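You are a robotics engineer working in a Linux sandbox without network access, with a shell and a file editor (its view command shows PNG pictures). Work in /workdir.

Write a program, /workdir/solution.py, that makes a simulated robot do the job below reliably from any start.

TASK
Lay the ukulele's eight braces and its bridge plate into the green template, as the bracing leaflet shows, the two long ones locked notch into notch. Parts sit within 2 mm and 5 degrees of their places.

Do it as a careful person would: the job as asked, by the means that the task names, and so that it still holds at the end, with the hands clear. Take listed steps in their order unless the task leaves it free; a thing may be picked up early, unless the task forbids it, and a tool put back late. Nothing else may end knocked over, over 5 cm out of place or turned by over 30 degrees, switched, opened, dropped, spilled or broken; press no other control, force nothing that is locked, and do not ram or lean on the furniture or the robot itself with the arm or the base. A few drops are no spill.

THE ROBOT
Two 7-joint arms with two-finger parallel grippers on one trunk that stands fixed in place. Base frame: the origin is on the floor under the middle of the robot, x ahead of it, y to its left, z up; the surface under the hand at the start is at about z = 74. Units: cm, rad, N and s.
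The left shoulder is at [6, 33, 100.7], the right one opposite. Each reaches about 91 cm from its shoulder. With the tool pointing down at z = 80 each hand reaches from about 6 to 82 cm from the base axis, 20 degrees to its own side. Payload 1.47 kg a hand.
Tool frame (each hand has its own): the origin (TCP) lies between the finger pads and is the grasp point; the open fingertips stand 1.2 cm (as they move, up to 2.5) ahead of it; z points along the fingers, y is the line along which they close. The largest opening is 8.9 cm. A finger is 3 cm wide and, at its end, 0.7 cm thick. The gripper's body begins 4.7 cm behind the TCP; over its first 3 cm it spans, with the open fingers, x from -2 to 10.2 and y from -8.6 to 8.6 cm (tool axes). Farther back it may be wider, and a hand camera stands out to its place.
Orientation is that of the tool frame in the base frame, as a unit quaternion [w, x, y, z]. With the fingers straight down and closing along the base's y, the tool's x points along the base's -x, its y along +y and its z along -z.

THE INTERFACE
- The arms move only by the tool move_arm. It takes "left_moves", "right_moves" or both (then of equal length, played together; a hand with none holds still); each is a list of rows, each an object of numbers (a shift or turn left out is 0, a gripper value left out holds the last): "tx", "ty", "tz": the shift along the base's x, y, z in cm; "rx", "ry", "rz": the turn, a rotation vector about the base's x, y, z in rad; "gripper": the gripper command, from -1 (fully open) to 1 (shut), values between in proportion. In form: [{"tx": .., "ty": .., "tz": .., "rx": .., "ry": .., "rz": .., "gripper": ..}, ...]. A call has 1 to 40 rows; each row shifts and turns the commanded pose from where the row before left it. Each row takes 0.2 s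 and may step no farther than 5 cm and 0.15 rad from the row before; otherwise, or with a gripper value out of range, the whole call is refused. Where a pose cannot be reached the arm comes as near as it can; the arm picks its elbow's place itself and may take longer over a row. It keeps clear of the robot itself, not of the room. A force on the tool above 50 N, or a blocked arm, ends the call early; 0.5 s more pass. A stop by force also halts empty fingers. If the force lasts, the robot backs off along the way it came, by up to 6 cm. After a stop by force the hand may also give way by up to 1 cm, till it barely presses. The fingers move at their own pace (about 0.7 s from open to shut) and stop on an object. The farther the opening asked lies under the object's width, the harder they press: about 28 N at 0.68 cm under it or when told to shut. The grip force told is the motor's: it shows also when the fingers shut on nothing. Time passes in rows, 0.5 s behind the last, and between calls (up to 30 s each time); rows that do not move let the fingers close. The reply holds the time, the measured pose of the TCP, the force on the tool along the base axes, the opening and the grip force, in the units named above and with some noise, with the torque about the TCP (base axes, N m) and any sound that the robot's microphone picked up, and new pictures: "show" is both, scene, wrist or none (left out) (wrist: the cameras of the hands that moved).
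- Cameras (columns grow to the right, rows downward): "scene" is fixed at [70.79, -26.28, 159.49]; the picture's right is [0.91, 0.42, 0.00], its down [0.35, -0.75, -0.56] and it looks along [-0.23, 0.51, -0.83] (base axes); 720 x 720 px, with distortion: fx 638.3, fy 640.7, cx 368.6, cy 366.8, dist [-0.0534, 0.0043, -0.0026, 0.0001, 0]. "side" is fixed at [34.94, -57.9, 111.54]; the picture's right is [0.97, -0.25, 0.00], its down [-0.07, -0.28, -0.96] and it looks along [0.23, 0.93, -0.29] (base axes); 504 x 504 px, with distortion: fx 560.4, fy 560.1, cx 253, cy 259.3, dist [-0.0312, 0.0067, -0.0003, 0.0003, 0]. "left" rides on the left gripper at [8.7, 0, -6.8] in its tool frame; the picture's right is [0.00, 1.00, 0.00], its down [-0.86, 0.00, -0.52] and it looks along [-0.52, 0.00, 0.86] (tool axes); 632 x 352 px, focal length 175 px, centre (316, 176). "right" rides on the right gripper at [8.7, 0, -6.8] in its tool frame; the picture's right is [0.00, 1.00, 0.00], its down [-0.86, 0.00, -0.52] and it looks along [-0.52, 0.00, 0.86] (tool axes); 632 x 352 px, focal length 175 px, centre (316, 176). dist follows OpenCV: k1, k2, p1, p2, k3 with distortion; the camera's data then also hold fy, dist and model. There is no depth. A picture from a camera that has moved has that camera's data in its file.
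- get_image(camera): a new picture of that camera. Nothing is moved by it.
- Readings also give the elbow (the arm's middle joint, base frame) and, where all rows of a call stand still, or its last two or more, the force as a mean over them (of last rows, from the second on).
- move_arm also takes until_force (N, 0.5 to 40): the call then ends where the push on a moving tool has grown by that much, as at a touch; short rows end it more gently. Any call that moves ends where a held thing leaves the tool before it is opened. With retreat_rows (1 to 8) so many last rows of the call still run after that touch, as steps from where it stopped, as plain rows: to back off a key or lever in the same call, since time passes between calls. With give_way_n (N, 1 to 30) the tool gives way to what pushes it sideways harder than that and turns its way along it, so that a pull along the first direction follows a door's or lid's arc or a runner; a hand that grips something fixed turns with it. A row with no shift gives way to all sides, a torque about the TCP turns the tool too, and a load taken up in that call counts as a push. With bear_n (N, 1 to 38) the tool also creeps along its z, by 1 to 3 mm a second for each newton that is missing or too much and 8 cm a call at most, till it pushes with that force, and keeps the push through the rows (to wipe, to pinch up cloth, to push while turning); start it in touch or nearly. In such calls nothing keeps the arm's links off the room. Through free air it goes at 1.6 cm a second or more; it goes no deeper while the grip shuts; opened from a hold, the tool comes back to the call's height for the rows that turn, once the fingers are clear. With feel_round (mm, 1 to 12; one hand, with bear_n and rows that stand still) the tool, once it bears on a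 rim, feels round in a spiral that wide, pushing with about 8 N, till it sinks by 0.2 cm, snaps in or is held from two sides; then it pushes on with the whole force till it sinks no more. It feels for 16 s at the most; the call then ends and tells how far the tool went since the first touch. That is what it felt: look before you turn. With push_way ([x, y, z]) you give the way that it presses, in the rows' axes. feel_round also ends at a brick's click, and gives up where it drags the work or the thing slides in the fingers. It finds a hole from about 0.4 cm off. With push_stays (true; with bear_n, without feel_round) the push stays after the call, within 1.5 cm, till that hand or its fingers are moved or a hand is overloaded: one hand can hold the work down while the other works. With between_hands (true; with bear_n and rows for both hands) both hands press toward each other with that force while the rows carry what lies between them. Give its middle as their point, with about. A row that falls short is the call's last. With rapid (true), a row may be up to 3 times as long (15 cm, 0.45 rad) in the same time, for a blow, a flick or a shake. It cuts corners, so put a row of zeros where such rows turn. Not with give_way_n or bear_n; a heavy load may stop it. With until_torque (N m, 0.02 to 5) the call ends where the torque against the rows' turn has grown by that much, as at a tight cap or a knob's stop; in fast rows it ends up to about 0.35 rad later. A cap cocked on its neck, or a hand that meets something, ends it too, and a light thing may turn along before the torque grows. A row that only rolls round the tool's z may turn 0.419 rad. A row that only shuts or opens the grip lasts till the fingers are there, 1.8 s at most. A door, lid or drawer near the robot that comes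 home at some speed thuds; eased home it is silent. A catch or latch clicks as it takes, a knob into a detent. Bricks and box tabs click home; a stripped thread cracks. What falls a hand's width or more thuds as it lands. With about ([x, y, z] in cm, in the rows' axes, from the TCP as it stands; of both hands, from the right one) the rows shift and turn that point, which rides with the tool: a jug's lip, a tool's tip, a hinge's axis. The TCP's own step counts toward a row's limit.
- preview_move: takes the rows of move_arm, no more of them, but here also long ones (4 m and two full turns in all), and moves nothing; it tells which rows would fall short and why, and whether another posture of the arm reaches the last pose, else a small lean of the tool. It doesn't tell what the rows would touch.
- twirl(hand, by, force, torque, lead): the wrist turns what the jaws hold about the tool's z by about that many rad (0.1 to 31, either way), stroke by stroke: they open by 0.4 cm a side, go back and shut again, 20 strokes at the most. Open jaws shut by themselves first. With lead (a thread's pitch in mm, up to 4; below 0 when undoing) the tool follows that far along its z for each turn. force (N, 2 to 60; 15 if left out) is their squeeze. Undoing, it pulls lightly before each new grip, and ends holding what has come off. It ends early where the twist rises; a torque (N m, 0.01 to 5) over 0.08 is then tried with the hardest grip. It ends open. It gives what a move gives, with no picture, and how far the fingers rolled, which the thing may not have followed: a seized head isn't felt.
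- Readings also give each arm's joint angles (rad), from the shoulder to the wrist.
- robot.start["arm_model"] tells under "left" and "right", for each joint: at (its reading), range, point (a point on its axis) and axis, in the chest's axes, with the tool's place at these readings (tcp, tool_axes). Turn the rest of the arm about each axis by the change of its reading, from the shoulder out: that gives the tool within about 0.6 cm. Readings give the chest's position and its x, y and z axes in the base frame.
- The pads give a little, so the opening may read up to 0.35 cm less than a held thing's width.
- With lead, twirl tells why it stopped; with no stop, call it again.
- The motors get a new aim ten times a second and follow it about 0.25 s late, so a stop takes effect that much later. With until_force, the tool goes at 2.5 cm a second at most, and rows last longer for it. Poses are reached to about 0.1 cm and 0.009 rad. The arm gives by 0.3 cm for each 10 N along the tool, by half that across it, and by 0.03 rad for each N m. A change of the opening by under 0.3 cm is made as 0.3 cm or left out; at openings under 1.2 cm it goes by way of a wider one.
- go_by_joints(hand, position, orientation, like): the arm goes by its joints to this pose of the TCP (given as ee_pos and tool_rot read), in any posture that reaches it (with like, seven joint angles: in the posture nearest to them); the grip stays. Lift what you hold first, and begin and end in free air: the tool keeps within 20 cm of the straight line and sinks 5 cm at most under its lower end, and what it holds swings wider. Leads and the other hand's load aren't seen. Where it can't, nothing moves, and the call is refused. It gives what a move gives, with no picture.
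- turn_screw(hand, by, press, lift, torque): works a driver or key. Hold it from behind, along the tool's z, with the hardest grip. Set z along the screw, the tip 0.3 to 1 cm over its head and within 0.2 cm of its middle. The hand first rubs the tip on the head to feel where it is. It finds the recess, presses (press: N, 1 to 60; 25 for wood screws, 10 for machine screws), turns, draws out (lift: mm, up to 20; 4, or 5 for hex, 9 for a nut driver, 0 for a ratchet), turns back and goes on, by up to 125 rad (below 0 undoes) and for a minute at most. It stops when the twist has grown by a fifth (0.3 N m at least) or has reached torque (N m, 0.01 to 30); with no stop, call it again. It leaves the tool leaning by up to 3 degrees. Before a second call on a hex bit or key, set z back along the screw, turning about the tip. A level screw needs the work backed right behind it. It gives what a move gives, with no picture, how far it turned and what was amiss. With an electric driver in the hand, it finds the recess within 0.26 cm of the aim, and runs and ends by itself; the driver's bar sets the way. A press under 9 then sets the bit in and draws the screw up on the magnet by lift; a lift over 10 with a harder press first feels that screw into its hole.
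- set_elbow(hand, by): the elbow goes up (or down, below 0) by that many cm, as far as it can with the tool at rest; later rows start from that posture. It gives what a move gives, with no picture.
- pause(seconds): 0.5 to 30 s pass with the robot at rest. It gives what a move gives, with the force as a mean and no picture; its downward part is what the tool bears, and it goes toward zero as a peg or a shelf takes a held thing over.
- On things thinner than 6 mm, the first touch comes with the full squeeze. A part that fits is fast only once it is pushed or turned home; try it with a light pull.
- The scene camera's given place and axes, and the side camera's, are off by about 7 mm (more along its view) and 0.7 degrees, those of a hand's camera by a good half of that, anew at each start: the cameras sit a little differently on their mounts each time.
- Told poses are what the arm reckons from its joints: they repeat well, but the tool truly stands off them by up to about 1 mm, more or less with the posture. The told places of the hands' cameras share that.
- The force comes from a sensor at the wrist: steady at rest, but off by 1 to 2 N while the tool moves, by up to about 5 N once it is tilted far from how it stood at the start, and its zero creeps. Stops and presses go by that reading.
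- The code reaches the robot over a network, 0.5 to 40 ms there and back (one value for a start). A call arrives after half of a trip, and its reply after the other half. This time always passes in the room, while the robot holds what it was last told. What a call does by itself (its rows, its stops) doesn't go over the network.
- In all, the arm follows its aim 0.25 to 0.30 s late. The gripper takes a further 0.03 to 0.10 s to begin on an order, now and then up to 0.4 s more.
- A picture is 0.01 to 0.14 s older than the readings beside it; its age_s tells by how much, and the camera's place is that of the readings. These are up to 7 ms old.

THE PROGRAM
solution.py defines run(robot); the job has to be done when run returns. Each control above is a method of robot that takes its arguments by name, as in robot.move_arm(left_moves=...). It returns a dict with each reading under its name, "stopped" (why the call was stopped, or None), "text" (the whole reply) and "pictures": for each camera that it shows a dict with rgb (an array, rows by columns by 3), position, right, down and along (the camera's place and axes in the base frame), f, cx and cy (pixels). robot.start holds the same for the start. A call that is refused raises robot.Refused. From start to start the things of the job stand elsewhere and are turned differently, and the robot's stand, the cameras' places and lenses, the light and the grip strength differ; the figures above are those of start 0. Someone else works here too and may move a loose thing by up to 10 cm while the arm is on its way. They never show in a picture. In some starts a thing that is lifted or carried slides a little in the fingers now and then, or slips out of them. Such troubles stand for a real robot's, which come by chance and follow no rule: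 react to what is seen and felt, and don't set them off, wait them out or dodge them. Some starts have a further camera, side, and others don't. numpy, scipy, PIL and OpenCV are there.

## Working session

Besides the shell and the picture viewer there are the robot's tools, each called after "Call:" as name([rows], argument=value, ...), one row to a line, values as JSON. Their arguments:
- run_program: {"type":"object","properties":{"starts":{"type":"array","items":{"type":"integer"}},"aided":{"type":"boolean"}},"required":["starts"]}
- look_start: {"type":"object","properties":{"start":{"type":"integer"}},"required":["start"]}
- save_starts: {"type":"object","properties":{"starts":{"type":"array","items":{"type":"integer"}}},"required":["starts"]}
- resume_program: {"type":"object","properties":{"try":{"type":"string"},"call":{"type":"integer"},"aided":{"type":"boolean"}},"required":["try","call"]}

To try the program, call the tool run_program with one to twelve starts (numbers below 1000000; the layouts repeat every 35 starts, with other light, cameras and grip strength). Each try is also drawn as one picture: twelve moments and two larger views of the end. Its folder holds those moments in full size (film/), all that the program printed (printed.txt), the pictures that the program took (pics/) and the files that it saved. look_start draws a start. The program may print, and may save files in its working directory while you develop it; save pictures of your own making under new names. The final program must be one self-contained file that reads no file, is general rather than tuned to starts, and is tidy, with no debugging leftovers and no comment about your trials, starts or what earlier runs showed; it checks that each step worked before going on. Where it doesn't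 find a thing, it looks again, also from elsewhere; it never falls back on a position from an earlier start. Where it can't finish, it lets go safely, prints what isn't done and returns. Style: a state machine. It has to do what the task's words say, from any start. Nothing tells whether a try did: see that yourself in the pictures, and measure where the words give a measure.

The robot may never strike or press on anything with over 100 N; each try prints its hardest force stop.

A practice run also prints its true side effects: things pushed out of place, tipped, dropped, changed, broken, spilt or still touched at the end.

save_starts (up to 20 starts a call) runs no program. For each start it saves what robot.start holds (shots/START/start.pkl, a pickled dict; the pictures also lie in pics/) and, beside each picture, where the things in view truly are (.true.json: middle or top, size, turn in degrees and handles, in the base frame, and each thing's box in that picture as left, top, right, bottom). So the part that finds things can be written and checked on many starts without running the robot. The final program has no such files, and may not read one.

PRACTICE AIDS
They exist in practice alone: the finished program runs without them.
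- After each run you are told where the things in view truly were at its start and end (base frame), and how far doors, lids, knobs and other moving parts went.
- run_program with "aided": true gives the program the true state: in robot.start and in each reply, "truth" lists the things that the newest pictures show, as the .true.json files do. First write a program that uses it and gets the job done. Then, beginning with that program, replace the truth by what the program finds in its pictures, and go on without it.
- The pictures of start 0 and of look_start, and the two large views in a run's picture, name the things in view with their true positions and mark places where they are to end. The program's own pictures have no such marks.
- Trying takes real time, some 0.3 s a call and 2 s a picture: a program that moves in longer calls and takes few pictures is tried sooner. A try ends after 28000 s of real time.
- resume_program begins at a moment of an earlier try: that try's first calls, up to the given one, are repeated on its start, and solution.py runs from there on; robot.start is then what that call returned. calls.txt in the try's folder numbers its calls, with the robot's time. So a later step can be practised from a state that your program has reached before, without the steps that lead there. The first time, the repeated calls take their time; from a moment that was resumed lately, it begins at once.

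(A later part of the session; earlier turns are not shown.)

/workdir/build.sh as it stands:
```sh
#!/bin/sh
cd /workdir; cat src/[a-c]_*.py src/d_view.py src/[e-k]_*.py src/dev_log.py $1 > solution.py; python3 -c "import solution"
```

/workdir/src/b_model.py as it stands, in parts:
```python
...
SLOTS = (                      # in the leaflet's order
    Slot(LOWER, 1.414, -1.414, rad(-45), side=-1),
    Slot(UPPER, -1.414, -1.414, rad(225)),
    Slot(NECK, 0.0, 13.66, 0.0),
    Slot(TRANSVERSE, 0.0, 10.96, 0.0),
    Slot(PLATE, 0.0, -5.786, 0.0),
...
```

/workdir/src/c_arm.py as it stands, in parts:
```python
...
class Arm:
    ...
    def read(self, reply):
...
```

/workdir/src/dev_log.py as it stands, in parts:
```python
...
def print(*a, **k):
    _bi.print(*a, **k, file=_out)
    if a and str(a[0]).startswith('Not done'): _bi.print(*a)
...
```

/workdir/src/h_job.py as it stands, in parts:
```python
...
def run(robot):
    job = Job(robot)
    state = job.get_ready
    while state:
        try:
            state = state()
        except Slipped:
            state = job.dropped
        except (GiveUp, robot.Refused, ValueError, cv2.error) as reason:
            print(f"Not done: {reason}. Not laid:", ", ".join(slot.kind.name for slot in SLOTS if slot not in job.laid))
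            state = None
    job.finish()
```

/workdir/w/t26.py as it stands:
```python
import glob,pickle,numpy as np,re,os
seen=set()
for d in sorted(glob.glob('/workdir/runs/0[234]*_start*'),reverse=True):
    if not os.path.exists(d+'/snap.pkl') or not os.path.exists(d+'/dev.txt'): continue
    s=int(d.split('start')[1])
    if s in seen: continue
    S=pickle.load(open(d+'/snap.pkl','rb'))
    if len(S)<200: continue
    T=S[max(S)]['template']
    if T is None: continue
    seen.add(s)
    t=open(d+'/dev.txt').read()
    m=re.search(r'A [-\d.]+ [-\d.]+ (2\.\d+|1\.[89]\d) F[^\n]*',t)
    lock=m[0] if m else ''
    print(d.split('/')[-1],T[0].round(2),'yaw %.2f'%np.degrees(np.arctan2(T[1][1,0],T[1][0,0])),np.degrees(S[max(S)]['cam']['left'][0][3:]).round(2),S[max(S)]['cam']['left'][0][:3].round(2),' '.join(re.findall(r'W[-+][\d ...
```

Call:
run_program(starts=[13,20,15,59,72,41,27,18,52,46], aided=true)

```text
start 13: the program ran to its end; ended at 584 s after 294 calls; force stops 0; side effects: none; picture: runs/045_start13/film.png
truly, at the start (base frame, cm): lower cross brace middle [59.5, 66.3, 74.7], turned 179.0 degrees; upper cross brace middle [67.0, 60.2, 74.7], turned 11.0 degrees; transverse bar middle [61.2, 55.1, 74.8], turned 2.0 degrees; neck brace middle [63.3, 50.1, 74.4], turned -2.0 degrees; long tone bar middle [58.3, 5.6, 74.6], turned 23.0 degrees; short tone bar middle [48.1, -2.9, 74.6], turned -172.0 degrees; finger brace middle [64.3, -2.9, 74.5], turned 126.0 degrees; finger brace middle [37.5, 25.3, 74.5], turned -44.0 degrees; bridge plate middle [69.7, -2.0, 75.0], turned 10.0 degrees; white plug middle [52.0, -13.4, 74.5], turned 90.0 degrees; white plug middle [52.0, -17.6, 74.5], turned 90.0 degrees; yellow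 plug middle [48.9, -26.9, 74.5], turned 0.0 degrees; white lead middle [62.0, -15.4, 74.2]; yellow plug middle [53.1, -26.9, 74.5], turned 0.0 degrees
truly, at the end (base frame, cm): lower cross brace middle [63.4, 29.3, 76.6], turned -45.0 degrees; upper cross brace middle [60.5, 29.2, 76.6], turned -135.0 degrees; transverse bar middle [62.0, 41.7, 76.6], turned 0.0 degrees; neck brace middle [62.1, 44.5, 76.2], turned 0.0 degrees; long tone bar middle [61.7, 19.7, 76.5], turned 166.0 degrees; short tone bar middle [61.4, 16.3, 76.4], turned -14.0 degrees; finger brace middle [54.6, 26.9, 76.4], turned 135.0 degrees; finger brace middle [69.4, 26.9, 76.4], turned 45.0 degrees; bridge plate middle [62.0, 24.9, 76.1], turned -90.0 degrees; yellow lead middle [51.1, -36.0, 74.2]; yellow plug middle [48.9, -26.9, 74.5], turned 0.0 degrees; yellow plug middle [53.1, -26.9, 74.5], turned 0.0 degrees; bracing leaflet middle [85.6, 29.2, 87.3], turned -90.0 degrees; white plug middle [52.0, -17.6, 74.5], turned 90.0 degrees; white plug middle [52.0, -13.4, 74.5], turned 90.0 degrees; white lead middle [62.0, -15.4, 74.2]

start 20: the program ran to its end; ended at 796 s after 393 calls; force stops 0; side effects: none; picture: runs/045_start20/film.png
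truly, at the start (base frame, cm): lower cross brace middle [58.9, 58.2, 74.7], turned -4.0 degrees; upper cross brace middle [60.0, 54.3, 74.7], turned -3.0 degrees; transverse bar middle [58.3, 51.3, 74.8], turned 0.0 degrees; neck brace middle [54.6, 45.4, 74.4], turned -12.0 degrees; long tone bar middle [45.3, 24.2, 74.6], turned 106.0 degrees; short tone bar middle [82.9, -4.6, 74.6], turned -155.0 degrees; finger brace middle [55.5, -7.7, 74.5], turned -122.0 degrees; finger brace middle [64.9, 3.0, 74.5], turned 9.0 degrees; bridge plate middle [64.8, -8.0, 75.0], turned 34.0 degrees; plate rest middle [64.8, -8.0, 74.4], turned -56.0 degrees; white plug middle [52.0, -18.4, 74.5], turned 90.0 degrees; white plug middle [52.0, -22.6, 74.5], turned 90.0 degrees; white lead middle [62.0, -20.5, 74.2]; yellow plug middle [53.1, -32.0, 74.5], turned 0.0 degrees; yellow plug middle [48.9, -32.0, 74.5], turned 0.0 degrees
truly, at the end (base frame, cm): lower cross brace middle [63.4, 24.2, 76.6], turned -45.0 degrees; upper cross brace middle [60.6, 24.2, 76.6], turned -135.0 degrees; transverse bar middle [62.0, 36.7, 76.6], turned 0.0 degrees; neck brace middle [62.1, 39.4, 76.2], turned 0.0 degrees; long tone bar middle [61.7, 14.7, 76.5], turned 166.0 degrees; short tone bar middle [61.4, 11.3, 76.4], turned -14.0 degrees; finger brace middle [69.4, 21.8, 76.4], turned 45.0 degrees; finger brace middle [54.6, 21.8, 76.4], turned 135.0 degrees; bridge plate middle [62.1, 19.9, 76.1], turned -90.0 degrees; yellow lead middle [51.0, -41.0, 74.2]; yellow plug middle [48.9, -32.0, 74.5], turned 0.0 degrees; yellow plug middle [53.1, -32.0, 74.5], turned 0.0 degrees; white plug middle [52.0, -22.6, 74.5], turned 90.0 degrees; white plug middle [52.0, -18.4, 74.5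], turned 90.0 degrees; bracing leaflet middle [86.8, 22.9, 87.3], turned -90.0 degrees; white lead middle [62.0, -20.5, 74.2]

start 15: the program ran to its end; ended at 505 s after 267 calls; force stops 0; side effects: none; picture: runs/045_start15/film.png
truly, at the start (base frame, cm): lower cross brace middle [66.3, 58.8, 74.7], turned 11.0 degrees; upper cross brace middle [59.6, 54.1, 74.7], turned 3.0 degrees; transverse bar middle [58.0, 50.5, 74.8], turned -4.0 degrees; neck brace middle [67.5, 45.5, 74.4], turned 13.0 degrees; long tone bar middle [37.8, 4.5, 74.6], turned 104.0 degrees; short tone bar middle [44.7, 4.9, 74.6], turned 116.0 degrees; finger brace middle [72.1, 0.4, 74.5], turned -64.0 degrees; finger brace middle [77.5, -7.9, 74.5], turned -45.0 degrees; bridge plate middle [63.6, -2.2, 75.0], turned 28.0 degrees; white plug middle [52.0, -18.4, 74.5], turned 90.0 degrees; plate rest middle [63.6, -2.2, 74.4], turned -62.0 degrees; white plug middle [52.0, -22.6, 74.5], turned 90.0 degrees; white lead middle [62.0, -20.5, 74.2]; yellow plug middle [48.9, -32.0, 74.5], turned 0.0 degrees; yellow plug middle [53.1, -32.0, 74.5], turned 0.0 degrees
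truly, at the end (base frame, cm): lower cross brace middle [63.4, 24.3, 76.6], turned -45.0 degrees; upper cross brace middle [60.5, 24.2, 76.6], turned -135.0 degrees; transverse bar middle [62.1, 36.7, 76.6], turned 0.0 degrees; neck brace middle [62.1, 39.4, 76.2], turned 0.0 degrees; long tone bar middle [61.7, 14.7, 76.5], turned 166.0 degrees; short tone bar middle [61.5, 11.3, 76.4], turned 166.0 degrees; finger brace middle [69.4, 21.8, 76.4], turned 45.0 degrees; finger brace middle [54.6, 21.8, 76.4], turned -45.0 degrees; bridge plate middle [62.0, 19.9, 76.1], turned -90.0 degrees; yellow lead middle [51.0, -41.0, 74.2]; yellow plug middle [48.9, -32.0, 74.5], turned 0.0 degrees; yellow plug middle [53.1, -32.0, 74.5], turned 0.0 degrees; white plug middle [52.0, -22.6, 74.5], turned 90.0 degrees; white plug middle [52.0, -18.4, 74.5], turned 90.0 degrees; bracing leaflet middle [86.7, 24.4, 87.3], turned -90.0 degrees; white lead middle [62.0, -20.5, 74.2]

start 59: the program ran to its end; ended at 500 s after 257 calls; force stops 0; side effects: none; picture: runs/045_start59/film.png
truly, at the start (base frame, cm): lower cross brace middle [46.6, 59.3, 74.7], turned -6.0 degrees; upper cross brace middle [56.8, 53.7, 74.7], turned 3.0 degrees; transverse bar middle [67.2, 50.4, 74.8], turned 1.0 degrees; neck brace middle [67.3, 46.0, 74.4], turned 4.0 degrees; long tone bar middle [39.7, 4.8, 74.6], turned -91.0 degrees; short tone bar middle [44.8, 5.3, 74.6], turned -72.0 degrees; finger brace middle [66.8, -9.7, 74.5], turned -123.0 degrees; finger brace middle [56.3, 0.0, 74.5], turned 26.0 degrees; bridge plate middle [66.0, -0.5, 75.0], turned 24.0 degrees; white plug middle [52.0, -18.4, 74.5], turned 90.0 degrees; white plug middle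 [52.0, -22.6, 74.5], turned 90.0 degrees; plate rest middle [66.0, -0.5, 74.4], turned -66.0 degrees; white lead middle [62.0, -20.4, 74.2]; yellow plug middle [48.9, -31.9, 74.5], turned 0.0 degrees
truly, at the end (base frame, cm): lower cross brace middle [63.4, 24.3, 76.6], turned -45.0 degrees; upper cross brace middle [60.6, 24.2, 76.6], turned -135.0 degrees; transverse bar middle [62.0, 36.7, 76.6], turned 0.0 degrees; neck brace middle [62.1, 39.5, 76.2], turned 0.0 degrees; long tone bar middle [61.7, 14.8, 76.5], turned -14.0 degrees; short tone bar middle [61.5, 11.4, 76.4], turned -14.0 degrees; finger brace middle [54.6, 21.9, 76.4], turned -45.0 degrees; finger brace middle [69.4, 21.9, 76.4], turned -135.0 degrees; bridge plate middle [62.0, 19.9, 76.1], turned -90.0 degrees; yellow lead middle [51.1, -41.0, 74.2]; yellow plug middle [48.9, -31.9, 74.5], turned 0.0 degrees; yellow plug middle [53.1, -31.9, 74.5], turned 0.0 degrees; white plug middle [52.0, -22.6, 74.5], turned 90.0 degrees; white plug middle [52.0, -18.4, 74.5], turned 90.0 degrees; bracing leaflet middle [85.8, 23.1, 87.3], turned -90.0 degrees; white lead middle [62.0, -20.4, 74.2]

start 72: the program ran to its end; ended at 612 s after 302 calls; force stops 0; side effects: none; picture: runs/045_start72/film.png
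truly, at the start (base frame, cm): lower cross brace middle [67.2, 58.9, 74.7], turned 8.0 degrees; upper cross brace middle [52.4, 55.0, 74.7], turned 0.0 degrees; transverse bar middle [60.4, 50.7, 74.8], turned 3.0 degrees; neck brace middle [50.6, 45.6, 74.4], turned 11.0 degrees; long tone bar middle [48.4, -0.4, 74.6], turned -9.0 degrees; short tone bar middle [55.9, -6.2, 74.6], turned -167.0 degrees; finger brace middle [57.5, 4.6, 74.5], turned 12.0 degrees; finger brace middle [73.6, -14.8, 74.5], turned 53.0 degrees; bridge plate middle [68.4, -0.5, 75.0], turned -2.0 degrees; white plug middle [52.0, -18.4, 74.5], turned 90.0 degrees; plate rest middle [68.4, -0.5, 74.4], turned -92.0 degrees; white plug middle [52.0, -22.6, 74.5], turned 90.0 degrees; white lead middle [62.0, -20.5, 74.2]
truly, at the end (base frame, cm): lower cross brace middle [63.4, 24.2, 76.6], turned -45.0 degrees; upper cross brace middle [60.6, 24.2, 76.6], turned -135.0 degrees; transverse bar middle [62.0, 36.7, 76.6], turned 0.0 degrees; neck brace middle [62.1, 39.4, 76.2], turned 0.0 degrees; long tone bar middle [61.7, 14.7, 76.5], turned -14.0 degrees; short tone bar middle [61.5, 11.3, 76.4], turned -14.0 degrees; finger brace middle [54.6, 21.9, 76.4], turned 135.0 degrees; finger brace middle [69.4, 21.9, 76.4], turned -135.0 degrees; bridge plate middle [61.9, 19.9, 76.1], turned -90.0 degrees; yellow lead middle [51.0, -41.0, 74.2]; yellow plug middle [48.9, -32.0, 74.5], turned 0.0 degrees; yellow plug middle [53.1, -32.0, 74.5], turned 0.0 degrees; white plug middle [52.0, -22.6, 74.5], turned 90.0 degrees; white plug middle [52.0, -18.4, 74.5], turned 90.0 degrees; bracing leaflet middle [86.6, 24.9, 87.3], turned -88.0 degrees; white lead middle [62.0, -20.5, 74.2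]

start 41: the program ran to its end; ended at 821 s after 415 calls; force stops 0; side effects: none; picture: runs/045_start41/film.png
truly, at the start (base frame, cm): lower cross brace middle [77.2, 54.0, 74.7], turned 4.0 degrees; upper cross brace middle [53.7, 53.6, 74.7], turned 0.0 degrees; transverse bar middle [60.8, 49.9, 74.8], turned 1.0 degrees; neck brace middle [56.3, 45.4, 74.4], turned -11.0 degrees; long tone bar middle [45.6, -14.5, 74.6], turned -11.0 degrees; short tone bar middle [87.7, -7.5, 74.6], turned -96.0 degrees; finger brace middle [41.7, 7.7, 74.5], turned 103.0 degrees; finger brace middle [49.3, -1.9, 74.5], turned -66.0 degrees; bridge plate middle [65.5, -8.4, 75.0], turned -26.0 degrees; white plug middle [52.0, -18.4, 74.5], turned 90.0 degrees; white plug middle [52.0, -22.6, 74.5], turned 90.0 degrees; plate rest middle [65.5, -8.4, 74.4], turned -116.0 degrees; white lead middle [62.0, -20.5, 74.2]; yellow plug middle [48.9, -32.0, 74.5], turned 0.0 degrees; yellow plug middle [53.1, -32.0, 74.5], turned 0.0 degrees
truly, at the end (base frame, cm): lower cross brace middle [63.4, 24.2, 76.6], turned -45.0 degrees; upper cross brace middle [60.6, 24.2, 76.6], turned -135.0 degrees; transverse bar middle [62.1, 36.7, 76.6], turned 0.0 degrees; neck brace middle [62.1, 39.4, 76.2], turned 0.0 degrees; long tone bar middle [61.7, 14.7, 76.5], turned -14.0 degrees; short tone bar middle [61.5, 11.3, 76.4], turned 166.0 degrees; finger brace middle [69.4, 21.8, 76.4], turned -135.0 degrees; finger brace middle [54.6, 21.8, 76.4], turned -45.0 degrees; bridge plate middle [62.1, 19.9, 76.1], turned -90.0 degrees; yellow lead middle [51.0, -41.0, 74.2]; yellow plug middle [48.9, -32.0, 74.5], turned 0.0 degrees; yellow plug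 middle [53.1, -32.0, 74.5], turned 0.0 degrees; white plug middle [52.0, -22.6, 74.5], turned 90.0 degrees; white plug middle [52.0, -18.4, 74.5], turned 90.0 degrees; bracing leaflet middle [87.0, 22.2, 87.3], turned -86.0 degrees; white lead middle [62.0, -20.5, 74.2]

start 27: the program ran to its end; ended at 576 s after 307 calls; force stops 0; side effects: none; picture: runs/045_start27/film.png
truly, at the start (base frame, cm): lower cross brace middle [57.8, 64.8, 74.7], turned 11.0 degrees; upper cross brace middle [57.0, 60.1, 74.7], turned -1.0 degrees; transverse bar middle [64.9, 55.4, 74.8], turned -7.0 degrees; neck brace middle [48.4, 52.5, 74.4], turned -30.0 degrees; long tone bar middle [57.9, -4.2, 74.6], turned -109.0 degrees; short tone bar middle [50.2, 6.7, 74.6], turned 17.0 degrees; finger brace middle [41.3, 29.2, 74.5], turned -83.0 degrees; finger brace middle [81.8, 3.6, 74.5], turned 87.0 degrees; bridge plate middle [67.2, -1.7, 75.0], turned 18.0 degrees; white plug middle [52.0, -13.4, 74.5], turned 90.0 degrees; plate rest middle [67.2, -1.7, 74.4], turned -72.0 degrees; white plug middle [52.0, -17.6, 74.5], turned 90.0 degrees; white lead middle [62.0, -15.4, 74.2]; yellow plug middle [48.9, -26.9, 74.5], turned 0.0 degrees; yellow plug middle [53.1, -26.9, 74.5], turned 0.0 degrees
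truly, at the end (base frame, cm): lower cross brace middle [63.4, 29.2, 76.6], turned -45.0 degrees; upper cross brace middle [60.5, 29.2, 76.6], turned -135.0 degrees; transverse bar middle [62.0, 41.8, 76.6], turned 0.0 degrees; neck brace middle [62.0, 44.5, 76.2], turned 0.0 degrees; long tone bar middle [61.7, 19.8, 76.5], turned -14.0 degrees; short tone bar middle [61.5, 16.3, 76.4], turned 166.0 degrees; finger brace middle [69.4, 26.9, 76.4], turned 45.0 degrees; finger brace middle [54.5, 27.0, 76.4], turned 135.0 degrees; bridge plate middle [61.9, 25.0, 76.1], turned -90.0 degrees; yellow lead middle [51.1, -36.0, 74.2]; yellow plug middle [48.9, -26.9, 74.5], turned 0.0 degrees; yellow plug middle [53.1, -26.9, 74.5], turned 0.0 degrees; bracing leaflet middle [87.4, 36.8, 87.3], turned -90.0 degrees; white plug middle [52.0, -17.6, 74.5], turned 90.0 degrees; white plug middle [52.0, -13.4, 74.5], turned 90.0 degrees; white lead middle [62.0, -15.4, 74.2]

start 18: the program ran to its end; ended at 660 s after 330 calls; force stops 0; side effects: none; picture: runs/045_start18/film.png
truly, at the start (base frame, cm): lower cross brace middle [67.3, 59.1, 74.7], turned -2.0 degrees; upper cross brace middle [61.9, 53.8, 74.7], turned 2.0 degrees; transverse bar middle [70.7, 49.6, 74.8], turned -5.0 degrees; neck brace middle [41.0, 41.2, 74.4], turned -46.0 degrees; long tone bar middle [65.1, -8.0, 74.6], turned 81.0 degrees; short tone bar middle [50.4, -3.3, 74.6], turned 12.0 degrees; finger brace middle [58.0, -12.7, 74.5], turned -179.0 degrees; finger brace middle [83.2, -5.8, 74.5], turned -131.0 degrees; bridge plate middle [72.6, 0.8, 75.0], turned -14.0 degrees; white plug middle [52.0, -18.4, 74.5], turned 90.0 degrees; white plug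 middle [52.0, -22.6, 74.5], turned 90.0 degrees; white lead middle [62.0, -20.5, 74.2]; yellow plug middle [48.9, -32.0, 74.5], turned 0.0 degrees; yellow plug middle [53.1, -32.0, 74.5], turned 0.0 degrees; plate rest middle [72.6, 0.8, 74.4], turned -104.0 degrees; yellow lead middle [51.0, -41.0, 74.2]
truly, at the end (base frame, cm): lower cross brace middle [63.4, 24.2, 76.6], turned -45.0 degrees; upper cross brace middle [60.6, 24.2, 76.6], turned -135.0 degrees; transverse bar middle [62.1, 36.7, 76.6], turned 0.0 degrees; neck brace middle [62.1, 39.4, 76.2], turned 0.0 degrees; long tone bar middle [61.7, 14.7, 76.5], turned 166.0 degrees; short tone bar middle [61.5, 11.3, 76.4], turned 166.0 degrees; finger brace middle [69.4, 21.8, 76.4], turned -134.0 degrees; finger brace middle [54.6, 21.9, 76.4], turned -45.0 degrees; bridge plate middle [62.0, 19.9, 76.1], turned -90.0 degrees; yellow lead middle [51.0, -41.0, 74.2]; yellow plug middle [48.9, -32.0, 74.5], turned 0.0 degrees; yellow plug middle [53.1, -32.0, 74.5], turned 0.0 degrees; white plug middle [52.0, -22.6, 74.5], turned 90.0 degrees; white plug middle [52.0, -18.4, 74.5], turned 90.0 degrees; bracing leaflet middle [87.4, 19.4, 87.3], turned -89.0 degrees; white lead middle [62.0, -20.5, 74.2]

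start 52: the program ran to its end; ended at 508 s after 265 calls; force stops 0; side effects: none; picture: runs/045_start52/film.png
truly, at the start (base frame, cm): lower cross brace middle [58.8, 61.3, 74.7], turned 2.0 degrees; upper cross brace middle [53.0, 54.5, 74.7], turned 3.0 degrees; transverse bar middle [60.9, 51.4, 74.8], turned 0.0 degrees; neck brace middle [40.3, 41.2, 74.4], turned 179.0 degrees; long tone bar middle [38.3, 3.0, 74.6], turned -163.0 degrees; short tone bar middle [75.3, -6.6, 74.6], turned 82.0 degrees; finger brace middle [38.5, -4.8, 74.5], turned 33.0 degrees; finger brace middle [58.7, -13.1, 74.5], turned -105.0 degrees; bridge plate middle [62.1, -2.9, 75.0], turned 5.0 degrees; plate rest middle [62.1, -2.9, 74.4], turned -85.0 degrees; white plug middle [52.0, -18.4, 74.5], turned 90.0 degrees; white plug middle [52.0, -22.6, 74.5], turned 90.0 degrees; white lead middle [62.0, -20.5, 74.2]
truly, at the end (base frame, cm): lower cross brace middle [63.4, 24.2, 76.6], turned -45.0 degrees; upper cross brace middle [60.6, 24.2, 76.6], turned -135.0 degrees; transverse bar middle [62.1, 36.7, 76.6], turned 0.0 degrees; neck brace middle [62.1, 39.4, 76.2], turned -180.0 degrees; long tone bar middle [61.7, 14.7, 76.5], turned -14.0 degrees; short tone bar middle [61.5, 11.3, 76.4], turned 166.0 degrees; finger brace middle [69.4, 21.8, 76.4], turned -135.0 degrees; finger brace middle [54.6, 21.9, 76.4], turned -45.0 degrees; bridge plate middle [62.0, 19.9, 76.1], turned -90.0 degrees; yellow lead middle [51.0, -41.0, 74.2]; yellow plug middle [48.9, -32.0, 74.5], turned 0.0 degrees; yellow plug middle [53.1, -32.0, 74.5], turned 0.0 degrees; white plug middle [52.0, -22.6, 74.5], turned 90.0 degrees; white plug middle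 [52.0, -18.4, 74.5], turned 90.0 degrees; bracing leaflet middle [87.1, 25.8, 87.3], turned -89.0 degrees; white lead middle [62.0, -20.5, 74.2]

start 46: the program ran to its end; ended at 454 s after 233 calls; force stops 0; side effects: none; picture: runs/045_start46/film.png
truly, at the start (base frame, cm): lower cross brace middle [67.1, 62.8, 74.7], turned 0.0 degrees; upper cross brace middle [62.3, 59.2, 74.7], turned -4.0 degrees; transverse bar middle [53.8, 55.1, 74.8], turned 3.0 degrees; neck brace middle [60.6, 65.9, 74.4], turned -174.0 degrees; long tone bar middle [55.4, 7.7, 74.6], turned 16.0 degrees; short tone bar middle [41.9, 3.3, 74.6], turned -131.0 degrees; finger brace middle [56.3, -6.9, 74.5], turned 134.0 degrees; finger brace middle [44.8, 28.8, 74.5], turned 161.0 degrees; bridge plate middle [69.0, 2.7, 75.0], turned 28.0 degrees; white plug middle [52.0, -13.4, 74.5], turned 90.0 degrees; white plug middle [52.0, -17.6, 74.5], turned 90.0 degrees; plate rest middle [69.0, 2.7, 74.4], turned -62.0 degrees; white lead middle [62.0, -15.5, 74.2]; yellow plug middle [48.9, -27.0, 74.5], turned 0.0 degrees; yellow plug middle [53.1, -27.0, 74.5], turned 0.0 degrees
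truly, at the end (base frame, cm): lower cross brace middle [63.4, 29.2, 76.6], turned -45.0 degrees; upper cross brace middle [60.6, 29.2, 76.6], turned -135.0 degrees; transverse bar middle [62.1, 41.7, 76.6], turned 0.0 degrees; neck brace middle [62.1, 44.4, 76.2], turned 180.0 degrees; long tone bar middle [61.7, 19.7, 76.5], turned 166.0 degrees; short tone bar middle [61.5, 16.3, 76.4], turned -14.0 degrees; finger brace middle [54.6, 26.9, 76.4], turned 135.0 degrees; finger brace middle [69.4, 26.8, 76.4], turned -135.0 degrees; bridge plate middle [61.9, 24.9, 76.1], turned -90.0 degrees; yellow lead middle [51.0, -36.0, 74.2]; yellow plug middle [48.9, -27.0, 74.5], turned 0.0 degrees; yellow plug middle [53.1, -27.0, 74.5], turned 0.0 degrees; white plug middle [52.0, -17.6, 74.5], turned 90.0 degrees; bracing leaflet middle [85.6, 21.5, 87.3], turned -90.0 degrees; white plug middle [52.0, -13.4, 74.5], turned 90.0 degrees; white lead middle [62.0, -15.5, 74.2]
```

```bash
cd /workdir; python3 w/sum.py 045 18; python3 w/t26.py | grep ^045; for s in 13 20 15 59 72 41 27 18 52 46; do grep -oE 'A [-0-9.]+ [-0-9.]+ (2\.[0-9]+|1\.[89][0-9]) F.*' runs/045_start$s/dev.txt | head -1 | cut -c1-260; done
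```

```text
== 045_start13 ALL SEATED
<set_> ok A..R -0.16 0.14 0.68 F-1,-2,2 | W-0.18 R -0.14 0.20 0.60 F-2,-1,2 | W-0.18 R -0.16 0.31 0.55 F-2,0,3 | W+0.54 ok 
> 98 drag neck brace N9.6 n9.4 DRAG [1.3 1.5 0. ] [ 1.5  1.3 -0. ] [-2.81 -2.71  9.44]
ok ok  <set_> ok ok STOP 206 align row 9 (left hand): the held thing left the tool
 <drop> 
> 208 examine short tone POSTURES 1.00 0.56 0.58 0.40 PROP 0.03 0.97 TRUE [51.1, 1.5, 74.6] -135.0 0 F 
ok SEEN finger b -0.1 -0.3 0.1 yaw-0 tilt 0;  <set_> ok ok iiiiiiiii
== 045_start15 ALL SEATED
ok ok ok ok ok ok ok  <set_> ok  <set_> ok iiiiiiiii
== 045_start18 ALL SEATED
<set_> ok ok ok ok off [-0.5  0.1] 0.68 SEEN bridge p 0.3 0.2 -0.0 yaw-1 tilt 0; down [ 0.05  0.01 -0.24]  <set_> ok ok ok ok  <set_> STOP 262 align row 1 (left hand): the held thing left the tool
 <drop> 
> 264 examine finger bra POSTURES 1.00 0.71 0.71 0.76 PROP 0.13 1.00 TRUE [69.4, 21.8, 76.4] -134.0 0 TRUE [57.3, -9.3, 74.5] -128.0 0 F 
STOP 276 align row 6 (left hand): the held thing left the tool
 <drop> 
> 278 examine finger bra TRUE [69.4, 21.8, 76.4] -134.0 0 TRUE [56.8, -4.1, 74.5] -113.0 0 
> 282 search None 
> 295 examine finger bra POSTURES 1.00 0.69 0.68 0.71 PROP 0.13 1.00 TRUE [69.4, 21.8, 76.4] -134.0 0 TRUE [56.8, -4.1, 74.5] -113.0 0 F 
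ok iiiiiiiii
== 045_start20 ALL SEATED
ok ok STOP 105 align row 6 (left hand): the held thing left the tool
 <drop> 
> 107 examine neck brace POSTURES 0.78 0.50 0.52 0.70 PROP 1.87 0.97 TRUE [62.6, 46.0, 75.3] -29.0 16 FOUND stray  [62.7 45.9 75.4] 151 16 0.97 
SEEN neck bra 0.2 -0.1 -0.1 yaw0 tilt 16; down [0.02 0.01 0.7 ]  <miss> 
> 118 examine neck brace TRUE [62.6, 46.0, 75.3] -29.0 16 FOUND stray  [62.7 45.9 75.4] 150 16 1.0 
SEEN neck bra 0.2 -0.1 -0.0 yaw1 tilt 16; down [-0.02  0.08  0.71]  <miss> 
> 127 examine neck brace TRUE [62.6, 46.0, 75.3] -29.0 16 FOUND stray  [62.7 45.9 75.4] 150 15 1.0 
SEEN neck bra 0.1 -0.1 -0.1 yaw1 tilt 16;  <set_> 
> 146 examine neck brace POSTURES 1.00 0.37 0.37 0.89 PROP -0.00 1.00 TRUE [42.1, 44.7, 74.4] -59.0 0 F 
ok ok  <set_> ok 
> 238 search None 
> 257 examine long tone  TRUE [45.3, 24.2, 74.6] 106.0 0 
> 262 search None 
> 276 examine long tone  POSTURES 1.00 0.47 0.48 0.50 PROP 0.17 1.00 TRUE [45.3, 24.2, 74.6] 106.0 0 F 
ok  <set_> ok ok ok iiiiiiiii
== 045_start27 ALL SEATED
SEEN lower cr 0.3 0.0 -0.0 yaw0 tilt 0; ok ok ok ok ok ok ok  <set_> ok WRONG WIDTH 0.0
 <miss> 
> 232 examine finger bra POSTURES 1.00 0.61 0.80 0.82 PROP 0.19 1.00 TRUE [69.4, 26.9, 76.4] 45.0 0 TRUE [86.6, 1.3, 74.5] 52.0 0 F 
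> 239 drag finger bra N6.5 n4.4 n4.8 DRAG [-7.4 -3.1  0. ] [-3.5 -1.6 -0.5] [2.03 1.19 4.76]
off [ 0.2 -0.7] 0.1 
> 254 examine finger bra POSTURES 1.00 0.63 0.73 0.84 PROP 0.26 1.00 TRUE [69.4, 26.9, 76.4] 45.0 0 TRUE [85.6, 1.6, 74.5] 49.0 0 F 
 <set_> ok iiiiiiiii
== 045_start41 ALL SEATED
SEEN lower cr 0.3 -0.0 -0.0 yaw-0 tilt 0; ok A..R -0.08 0.28 0.24 F1,-5,7 | W-0.18 R -0.08 0.44 0.24 F-1,-1,4 | W-0.18 R -0.08 0.60 0.25 F-1,0,5 | W+0.54 R -0.09 0.13 0.24 F1,-5,6 | W+0.18 R -0.12 -0.06 0.22 F2,-8,6 | 
> 79 withdraw upper cros  <set_> aside [0.   0.01 0.3 ] PRESS -0.03
ok 
> 118 drag neck brace N10.3 n8.1 n8.1 n8.2 DRAG [-5.9  1.1  0. ] [-5.5  1.  -0. ] [ 3.55 -0.92  8.21]
STOP 134 insert row 2 (left hand): the held thing left the tool
 <drop> 
> 136 examine neck brace TRUE [62.7, 38.8, 76.6] -1.0 0 FOUND stray  [62.6 38.7 76.7] 179 1 1.0 
 <set_> 
> 151 examine neck brace POSTURES 1.00 0.57 0.58 1.00 PROP 0.01 1.00 TRUE [42.0, 44.8, 74.4] 29.0 0 F 
ok ok  <set_> ok ok 
> 257 drag short tone N7.8 n6.9 n-0.2 DRAG [ -6.2 -12.5   0. ] [-1.8 -3.5 -0.9] [-1.52 -0.46 -0.21]
off [0.1 0.5] 0.02 
> 269 examine short tone POSTURES 0.43 0.89 0.20 0.34 PROP 0.11 0.89 TRUE [88.3, -9.1, 74.3] -91.0 90 FOUND  lying [88.2 -9.1 74.3] 88 0 0.9 
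SEEN short to -0.2 -0.1 0.0 yaw1 tilt 90; 
> 276 drag short tone down [-0.   -0.21 -0.04] N8.3 n6.7 n6.5 n6.9 DRAG [-13.9  -2.    0. ] [-5.  -0.8 -0. ] [1.51 0.12 6.94]
SEEN short to -0.2 -0.1 0.0 yaw-0 tilt 90; 
> 289 drag short tone N8.7 n6.8 n7.0 DRAG [-3.  -0.4  0. ] [-2.7 -0.4 -0.1] [ 1.83 -0.21  6.96]
SEEN short to 0.2 -0.3 0.0 yaw1 tilt 90;  <set_> aside [0.07 0.1  0.54]  <set_> aside [0.03 0.03 0.55] SEEN short to -0.2 -0.1 0.0 yaw1 tilt 90; 
...4 more
== 045_start46 ALL SEATED
ok ok 
> 78 drag neck brace N8.2 n7.8 n7.8 DRAG [-0.2 -4.   0. ] [-0.1 -3.6 -0.1] [-0.11  2.47  7.79]
ok ok ok ok ok ok ok iiiiiiiii
== 045_start52 ALL SEATED
<set_> ok ok ok ok ok ok  <set_> ok ok ok iiiiiiiii
== 045_start59 ALL SEATED
SEEN lower cr -0.3 0.0 -0.1 yaw0 tilt 0; ok ok ok off [-0.1  0.5] 0.24 
> 102 examine transverse POSTURES 0.99 0.52 0.55 0.42 PROP 0.06 0.97 TRUE [60.9, 50.8, 74.8] 1.0 0 F 
ok off [-0.1  0.1] 0.68 ok ok ok ok  <set_> ok iiiiiiiii
== 045_start72 ALL SEATED
SEEN lower cr 0.4 -0.1 0.0 yaw-0 tilt 0; ok ok ok ok off [0.1 0. ] 0.66 ok ok ok SEEN finger b 0.0 0.3 0.1 yaw-0 tilt 0;  <set_> WRONG WIDTH 0.0
 <miss> 
> 212 examine finger bra TRUE [46.7, 2.3, 74.5] 12.0 0 TRUE [73.6, -14.8, 74.5] 53.0 0 F 
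down [0.02 0.01 0.22]  <set_> ok 
> 258 search None 
> 269 examine finger bra POSTURES 1.00 0.71 0.69 0.77 PROP 0.04 1.00 TRUE [46.7, 2.3, 74.5] 12.0 0 TRUE [69.4, 21.9, 76.4] -135.0 0 F 
ok iiiiiiiii
045_start72 [61.86 25.73 76.19] yaw 0.03 [ 0.32 -0.34  0.01] [-0.22  0.42 -0.91]  True
045_start59 [62.01 25.68 76.26] yaw -0.02 [-0.09 -0.39 -0.48] [-0.53 -0.24  0.36]  True
045_start52 [62.05 25.71 76.27] yaw 0.01 [ 0.23  0.03 -0.23] [ 0.05 -0.22  0.29]  True
045_start46 [61.96 30.76 76.26] yaw 0.05 [0.55 0.04 0.58] [-0.26 -0.07 -0.45]  True
045_start41 [61.92 25.7  76.24] yaw -0.02 [-0.21  0.39 -0.09] [ 0.32 -0.06 -0.99] W-0.18 W-0.18 W-0.18 W+0.54 W+0.18 False
045_start27 [61.92 30.69 76.22] yaw -0.02 [-0.32 -0.11 -0.32] [ 0.53  0.07 -0.99]  True
045_start20 [62.09 25.59 76.38] yaw -0.05 [ 0.28 -0.5  -0.33] [ 0.14  0.03 -0.17]  True
045_start18 [62.02 25.78 76.26] yaw 0.12 [-0.02 -0.13  0.2 ] [0.18 0.06 0.68]  True
045_start15 [62.02 25.61 76.27] yaw 0.00 [-0.51 -0.18 -0.06] [ 0.12 -0.27 -0.82]  True
045_start13 [61.84 30.63 76.15] yaw -0.12 [ 0.04 -0.17  0.  ] [-0.06  0.14 -0.71] W-0.18 W-0.18 W+0.54 True
A -0.47 -0.12 2.36 F0,-0,0 | B -0.55 0.41 2.21 F1,-1,0 | R -0.54 0.15 2.09 F1,-0,0 | D 0.01 0.14 2.13 F-0,-0,-0 | R -0.10 0.17 1.22 F-2,-0,1 | R -0.16 0.14 0.68 F-1,-2,2 | W-0.18 R -0.14 0.20 0.60 F-2,-1,2 | W-0.18 R -0.16 0.31 0.55 F-2,0,3 | W+0.54 R -0.17 -0
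A -0.52 -0.24 2.00 F-0,-0,1 | B -0.57 0.16 1.82 F-0,-1,0 | R -0.54 -0.05 1.76 F-0,-1,0 | D 0.19 -0.07 1.82 F-1,-0,-0 | R 0.09 -0.02 0.84 F-2,-0,1 | R 0.08 -0.06 0.27 F-2,-0,1 | R 0.08 -0.06 -0.06 F-3,0,3 | R 0.08 -0.04 -0.07 F-0,-3,7 | PRESS 0.00
A -0.57 -0.19 2.04 F0,0,2 | B -0.55 0.08 1.85 F0,-0,1 | R -0.58 -0.10 1.78 F0,1,0 | D 0.14 -0.10 1.78 F-1,0,0 | R 0.08 -0.11 0.87 F-1,1,0 | R 0.07 -0.07 0.31 F-1,1,2 | R 0.09 -0.06 -0.01 F-3,1,2 | R 0.09 -0.04 -0.01 F-0,-2,7 | PRESS -0.01
A -0.58 -0.14 1.98 F0,0,0 | B -0.58 0.16 1.78 F-0,-2,-0 | R -0.62 -0.00 1.76 F-0,0,0 | D 0.20 0.01 1.79 F-1,-1,-0 | R 0.11 0.01 0.81 F-1,-0,0 | R 0.06 0.02 0.29 F-1,-0,1 | R 0.08 0.01 -0.03 F-0,-1,3 | R 0.07 0.02 -0.03 F1,-3,7 | PRESS -0.04
A -0.53 -0.26 2.09 F0,-0,0 | B -0.53 0.33 1.85 F0,-1,0 | R -0.55 0.07 1.86 F0,-1,-0 | D 0.08 0.07 1.84 F-1,-0,0 | R -0.01 0.08 0.92 F-2,-1,0 | R -0.02 0.12 0.25 F-1,-1,2 | R -0.02 0.10 -0.07 F-1,-0,2 | R -0.02 0.12 -0.07 F1,-2,7 | PRESS -0.07
A -0.51 -0.10 2.18 F0,0,1 | B -0.55 0.39 1.96 F0,-1,0 | R -0.56 0.16 1.94 F-0,-2,0 | D 0.05 0.12 1.99 F-1,-1,-0 | R -0.04 0.17 1.07 F-2,-2,1 | R -0.07 0.11 0.49 F-1,-3,2 | W-0.18 R -0.08 0.23 0.43 F-1,-3,3 | R -0.08 0.26 0.24 F-0,-3,4 | R -0.08 0.28 0.24 F1,-5
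A -0.57 -0.19 2.05 F-0,0,1 | B -0.58 0.31 1.83 F-0,-1,0 | R -0.61 0.12 1.73 F-0,-1,0 | D 0.07 0.08 1.77 F-1,-0,-0 | R -0.03 0.10 0.93 F-1,-0,0 | R -0.04 0.11 0.41 F-2,-2,3 | R -0.05 0.11 -0.04 F-1,-2,3 | R -0.04 0.11 -0.04 F1,-5,7 | PRESS -0.01
A -0.59 -0.19 2.00 F-0,-0,0 | B -0.58 0.16 1.81 F-0,-2,0 | R -0.61 -0.03 1.75 F-0,-0,-0 | D 0.21 -0.07 1.78 F-1,-0,0 | R 0.11 -0.07 0.85 F-2,-1,0 | R 0.10 -0.02 0.32 F-1,-1,3 | R 0.10 -0.01 -0.09 F-1,-0,2 | R 0.09 0.00 -0.10 F0,-2,7 | PRESS -0.03
A -0.45 -0.18 2.00 F-0,0,0 | B -0.55 0.31 1.89 F-0,-0,0 | R -0.55 0.13 1.73 F-0,-1,0 | D 0.25 0.10 1.82 F-1,0,-0 | R 0.16 0.08 0.91 F-2,-1,0 | R 0.13 0.03 0.27 F-1,-1,1 | R 0.15 0.03 -0.08 F-0,-4,3 | R 0.14 0.04 -0.08 F1,-6,7 | PRESS -0.03
A -0.51 -0.18 1.96 F0,0,1 | B -0.48 0.29 1.79 F0,-1,1 | R -0.52 0.12 1.77 F0,0,0 | D 0.14 0.12 1.75 F-1,-0,-0 | R 0.02 0.14 0.86 F-1,-0,0 | R 0.04 0.09 0.20 F-1,-1,1 | R 0.03 0.12 -0.08 F0,-1,3 | R 0.02 0.13 -0.08 F2,-3,7 | PRESS -0.02
```

```bash
cd /workdir; python3 - <<'E'
p='/workdir/src/h_job.py'; t=open(p).read()
old='''            print(f"Not done: {reason}. Not laid:", ", ".join(slot.kind.name for slot in SLOTS if slot not in job.laid))
'''
new='''            print(f"Not done: {reason}.", *(f"Not laid: {slot.kind.name}." for slot in SLOTS if slot not in job.laid))
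'''
assert old in t
open(p,'w').write(t.replace(old,new))
E
./build.sh; df -h /workdir | tail -1
```

```text
/dev/vda        252G   12G   70G  14% /
```

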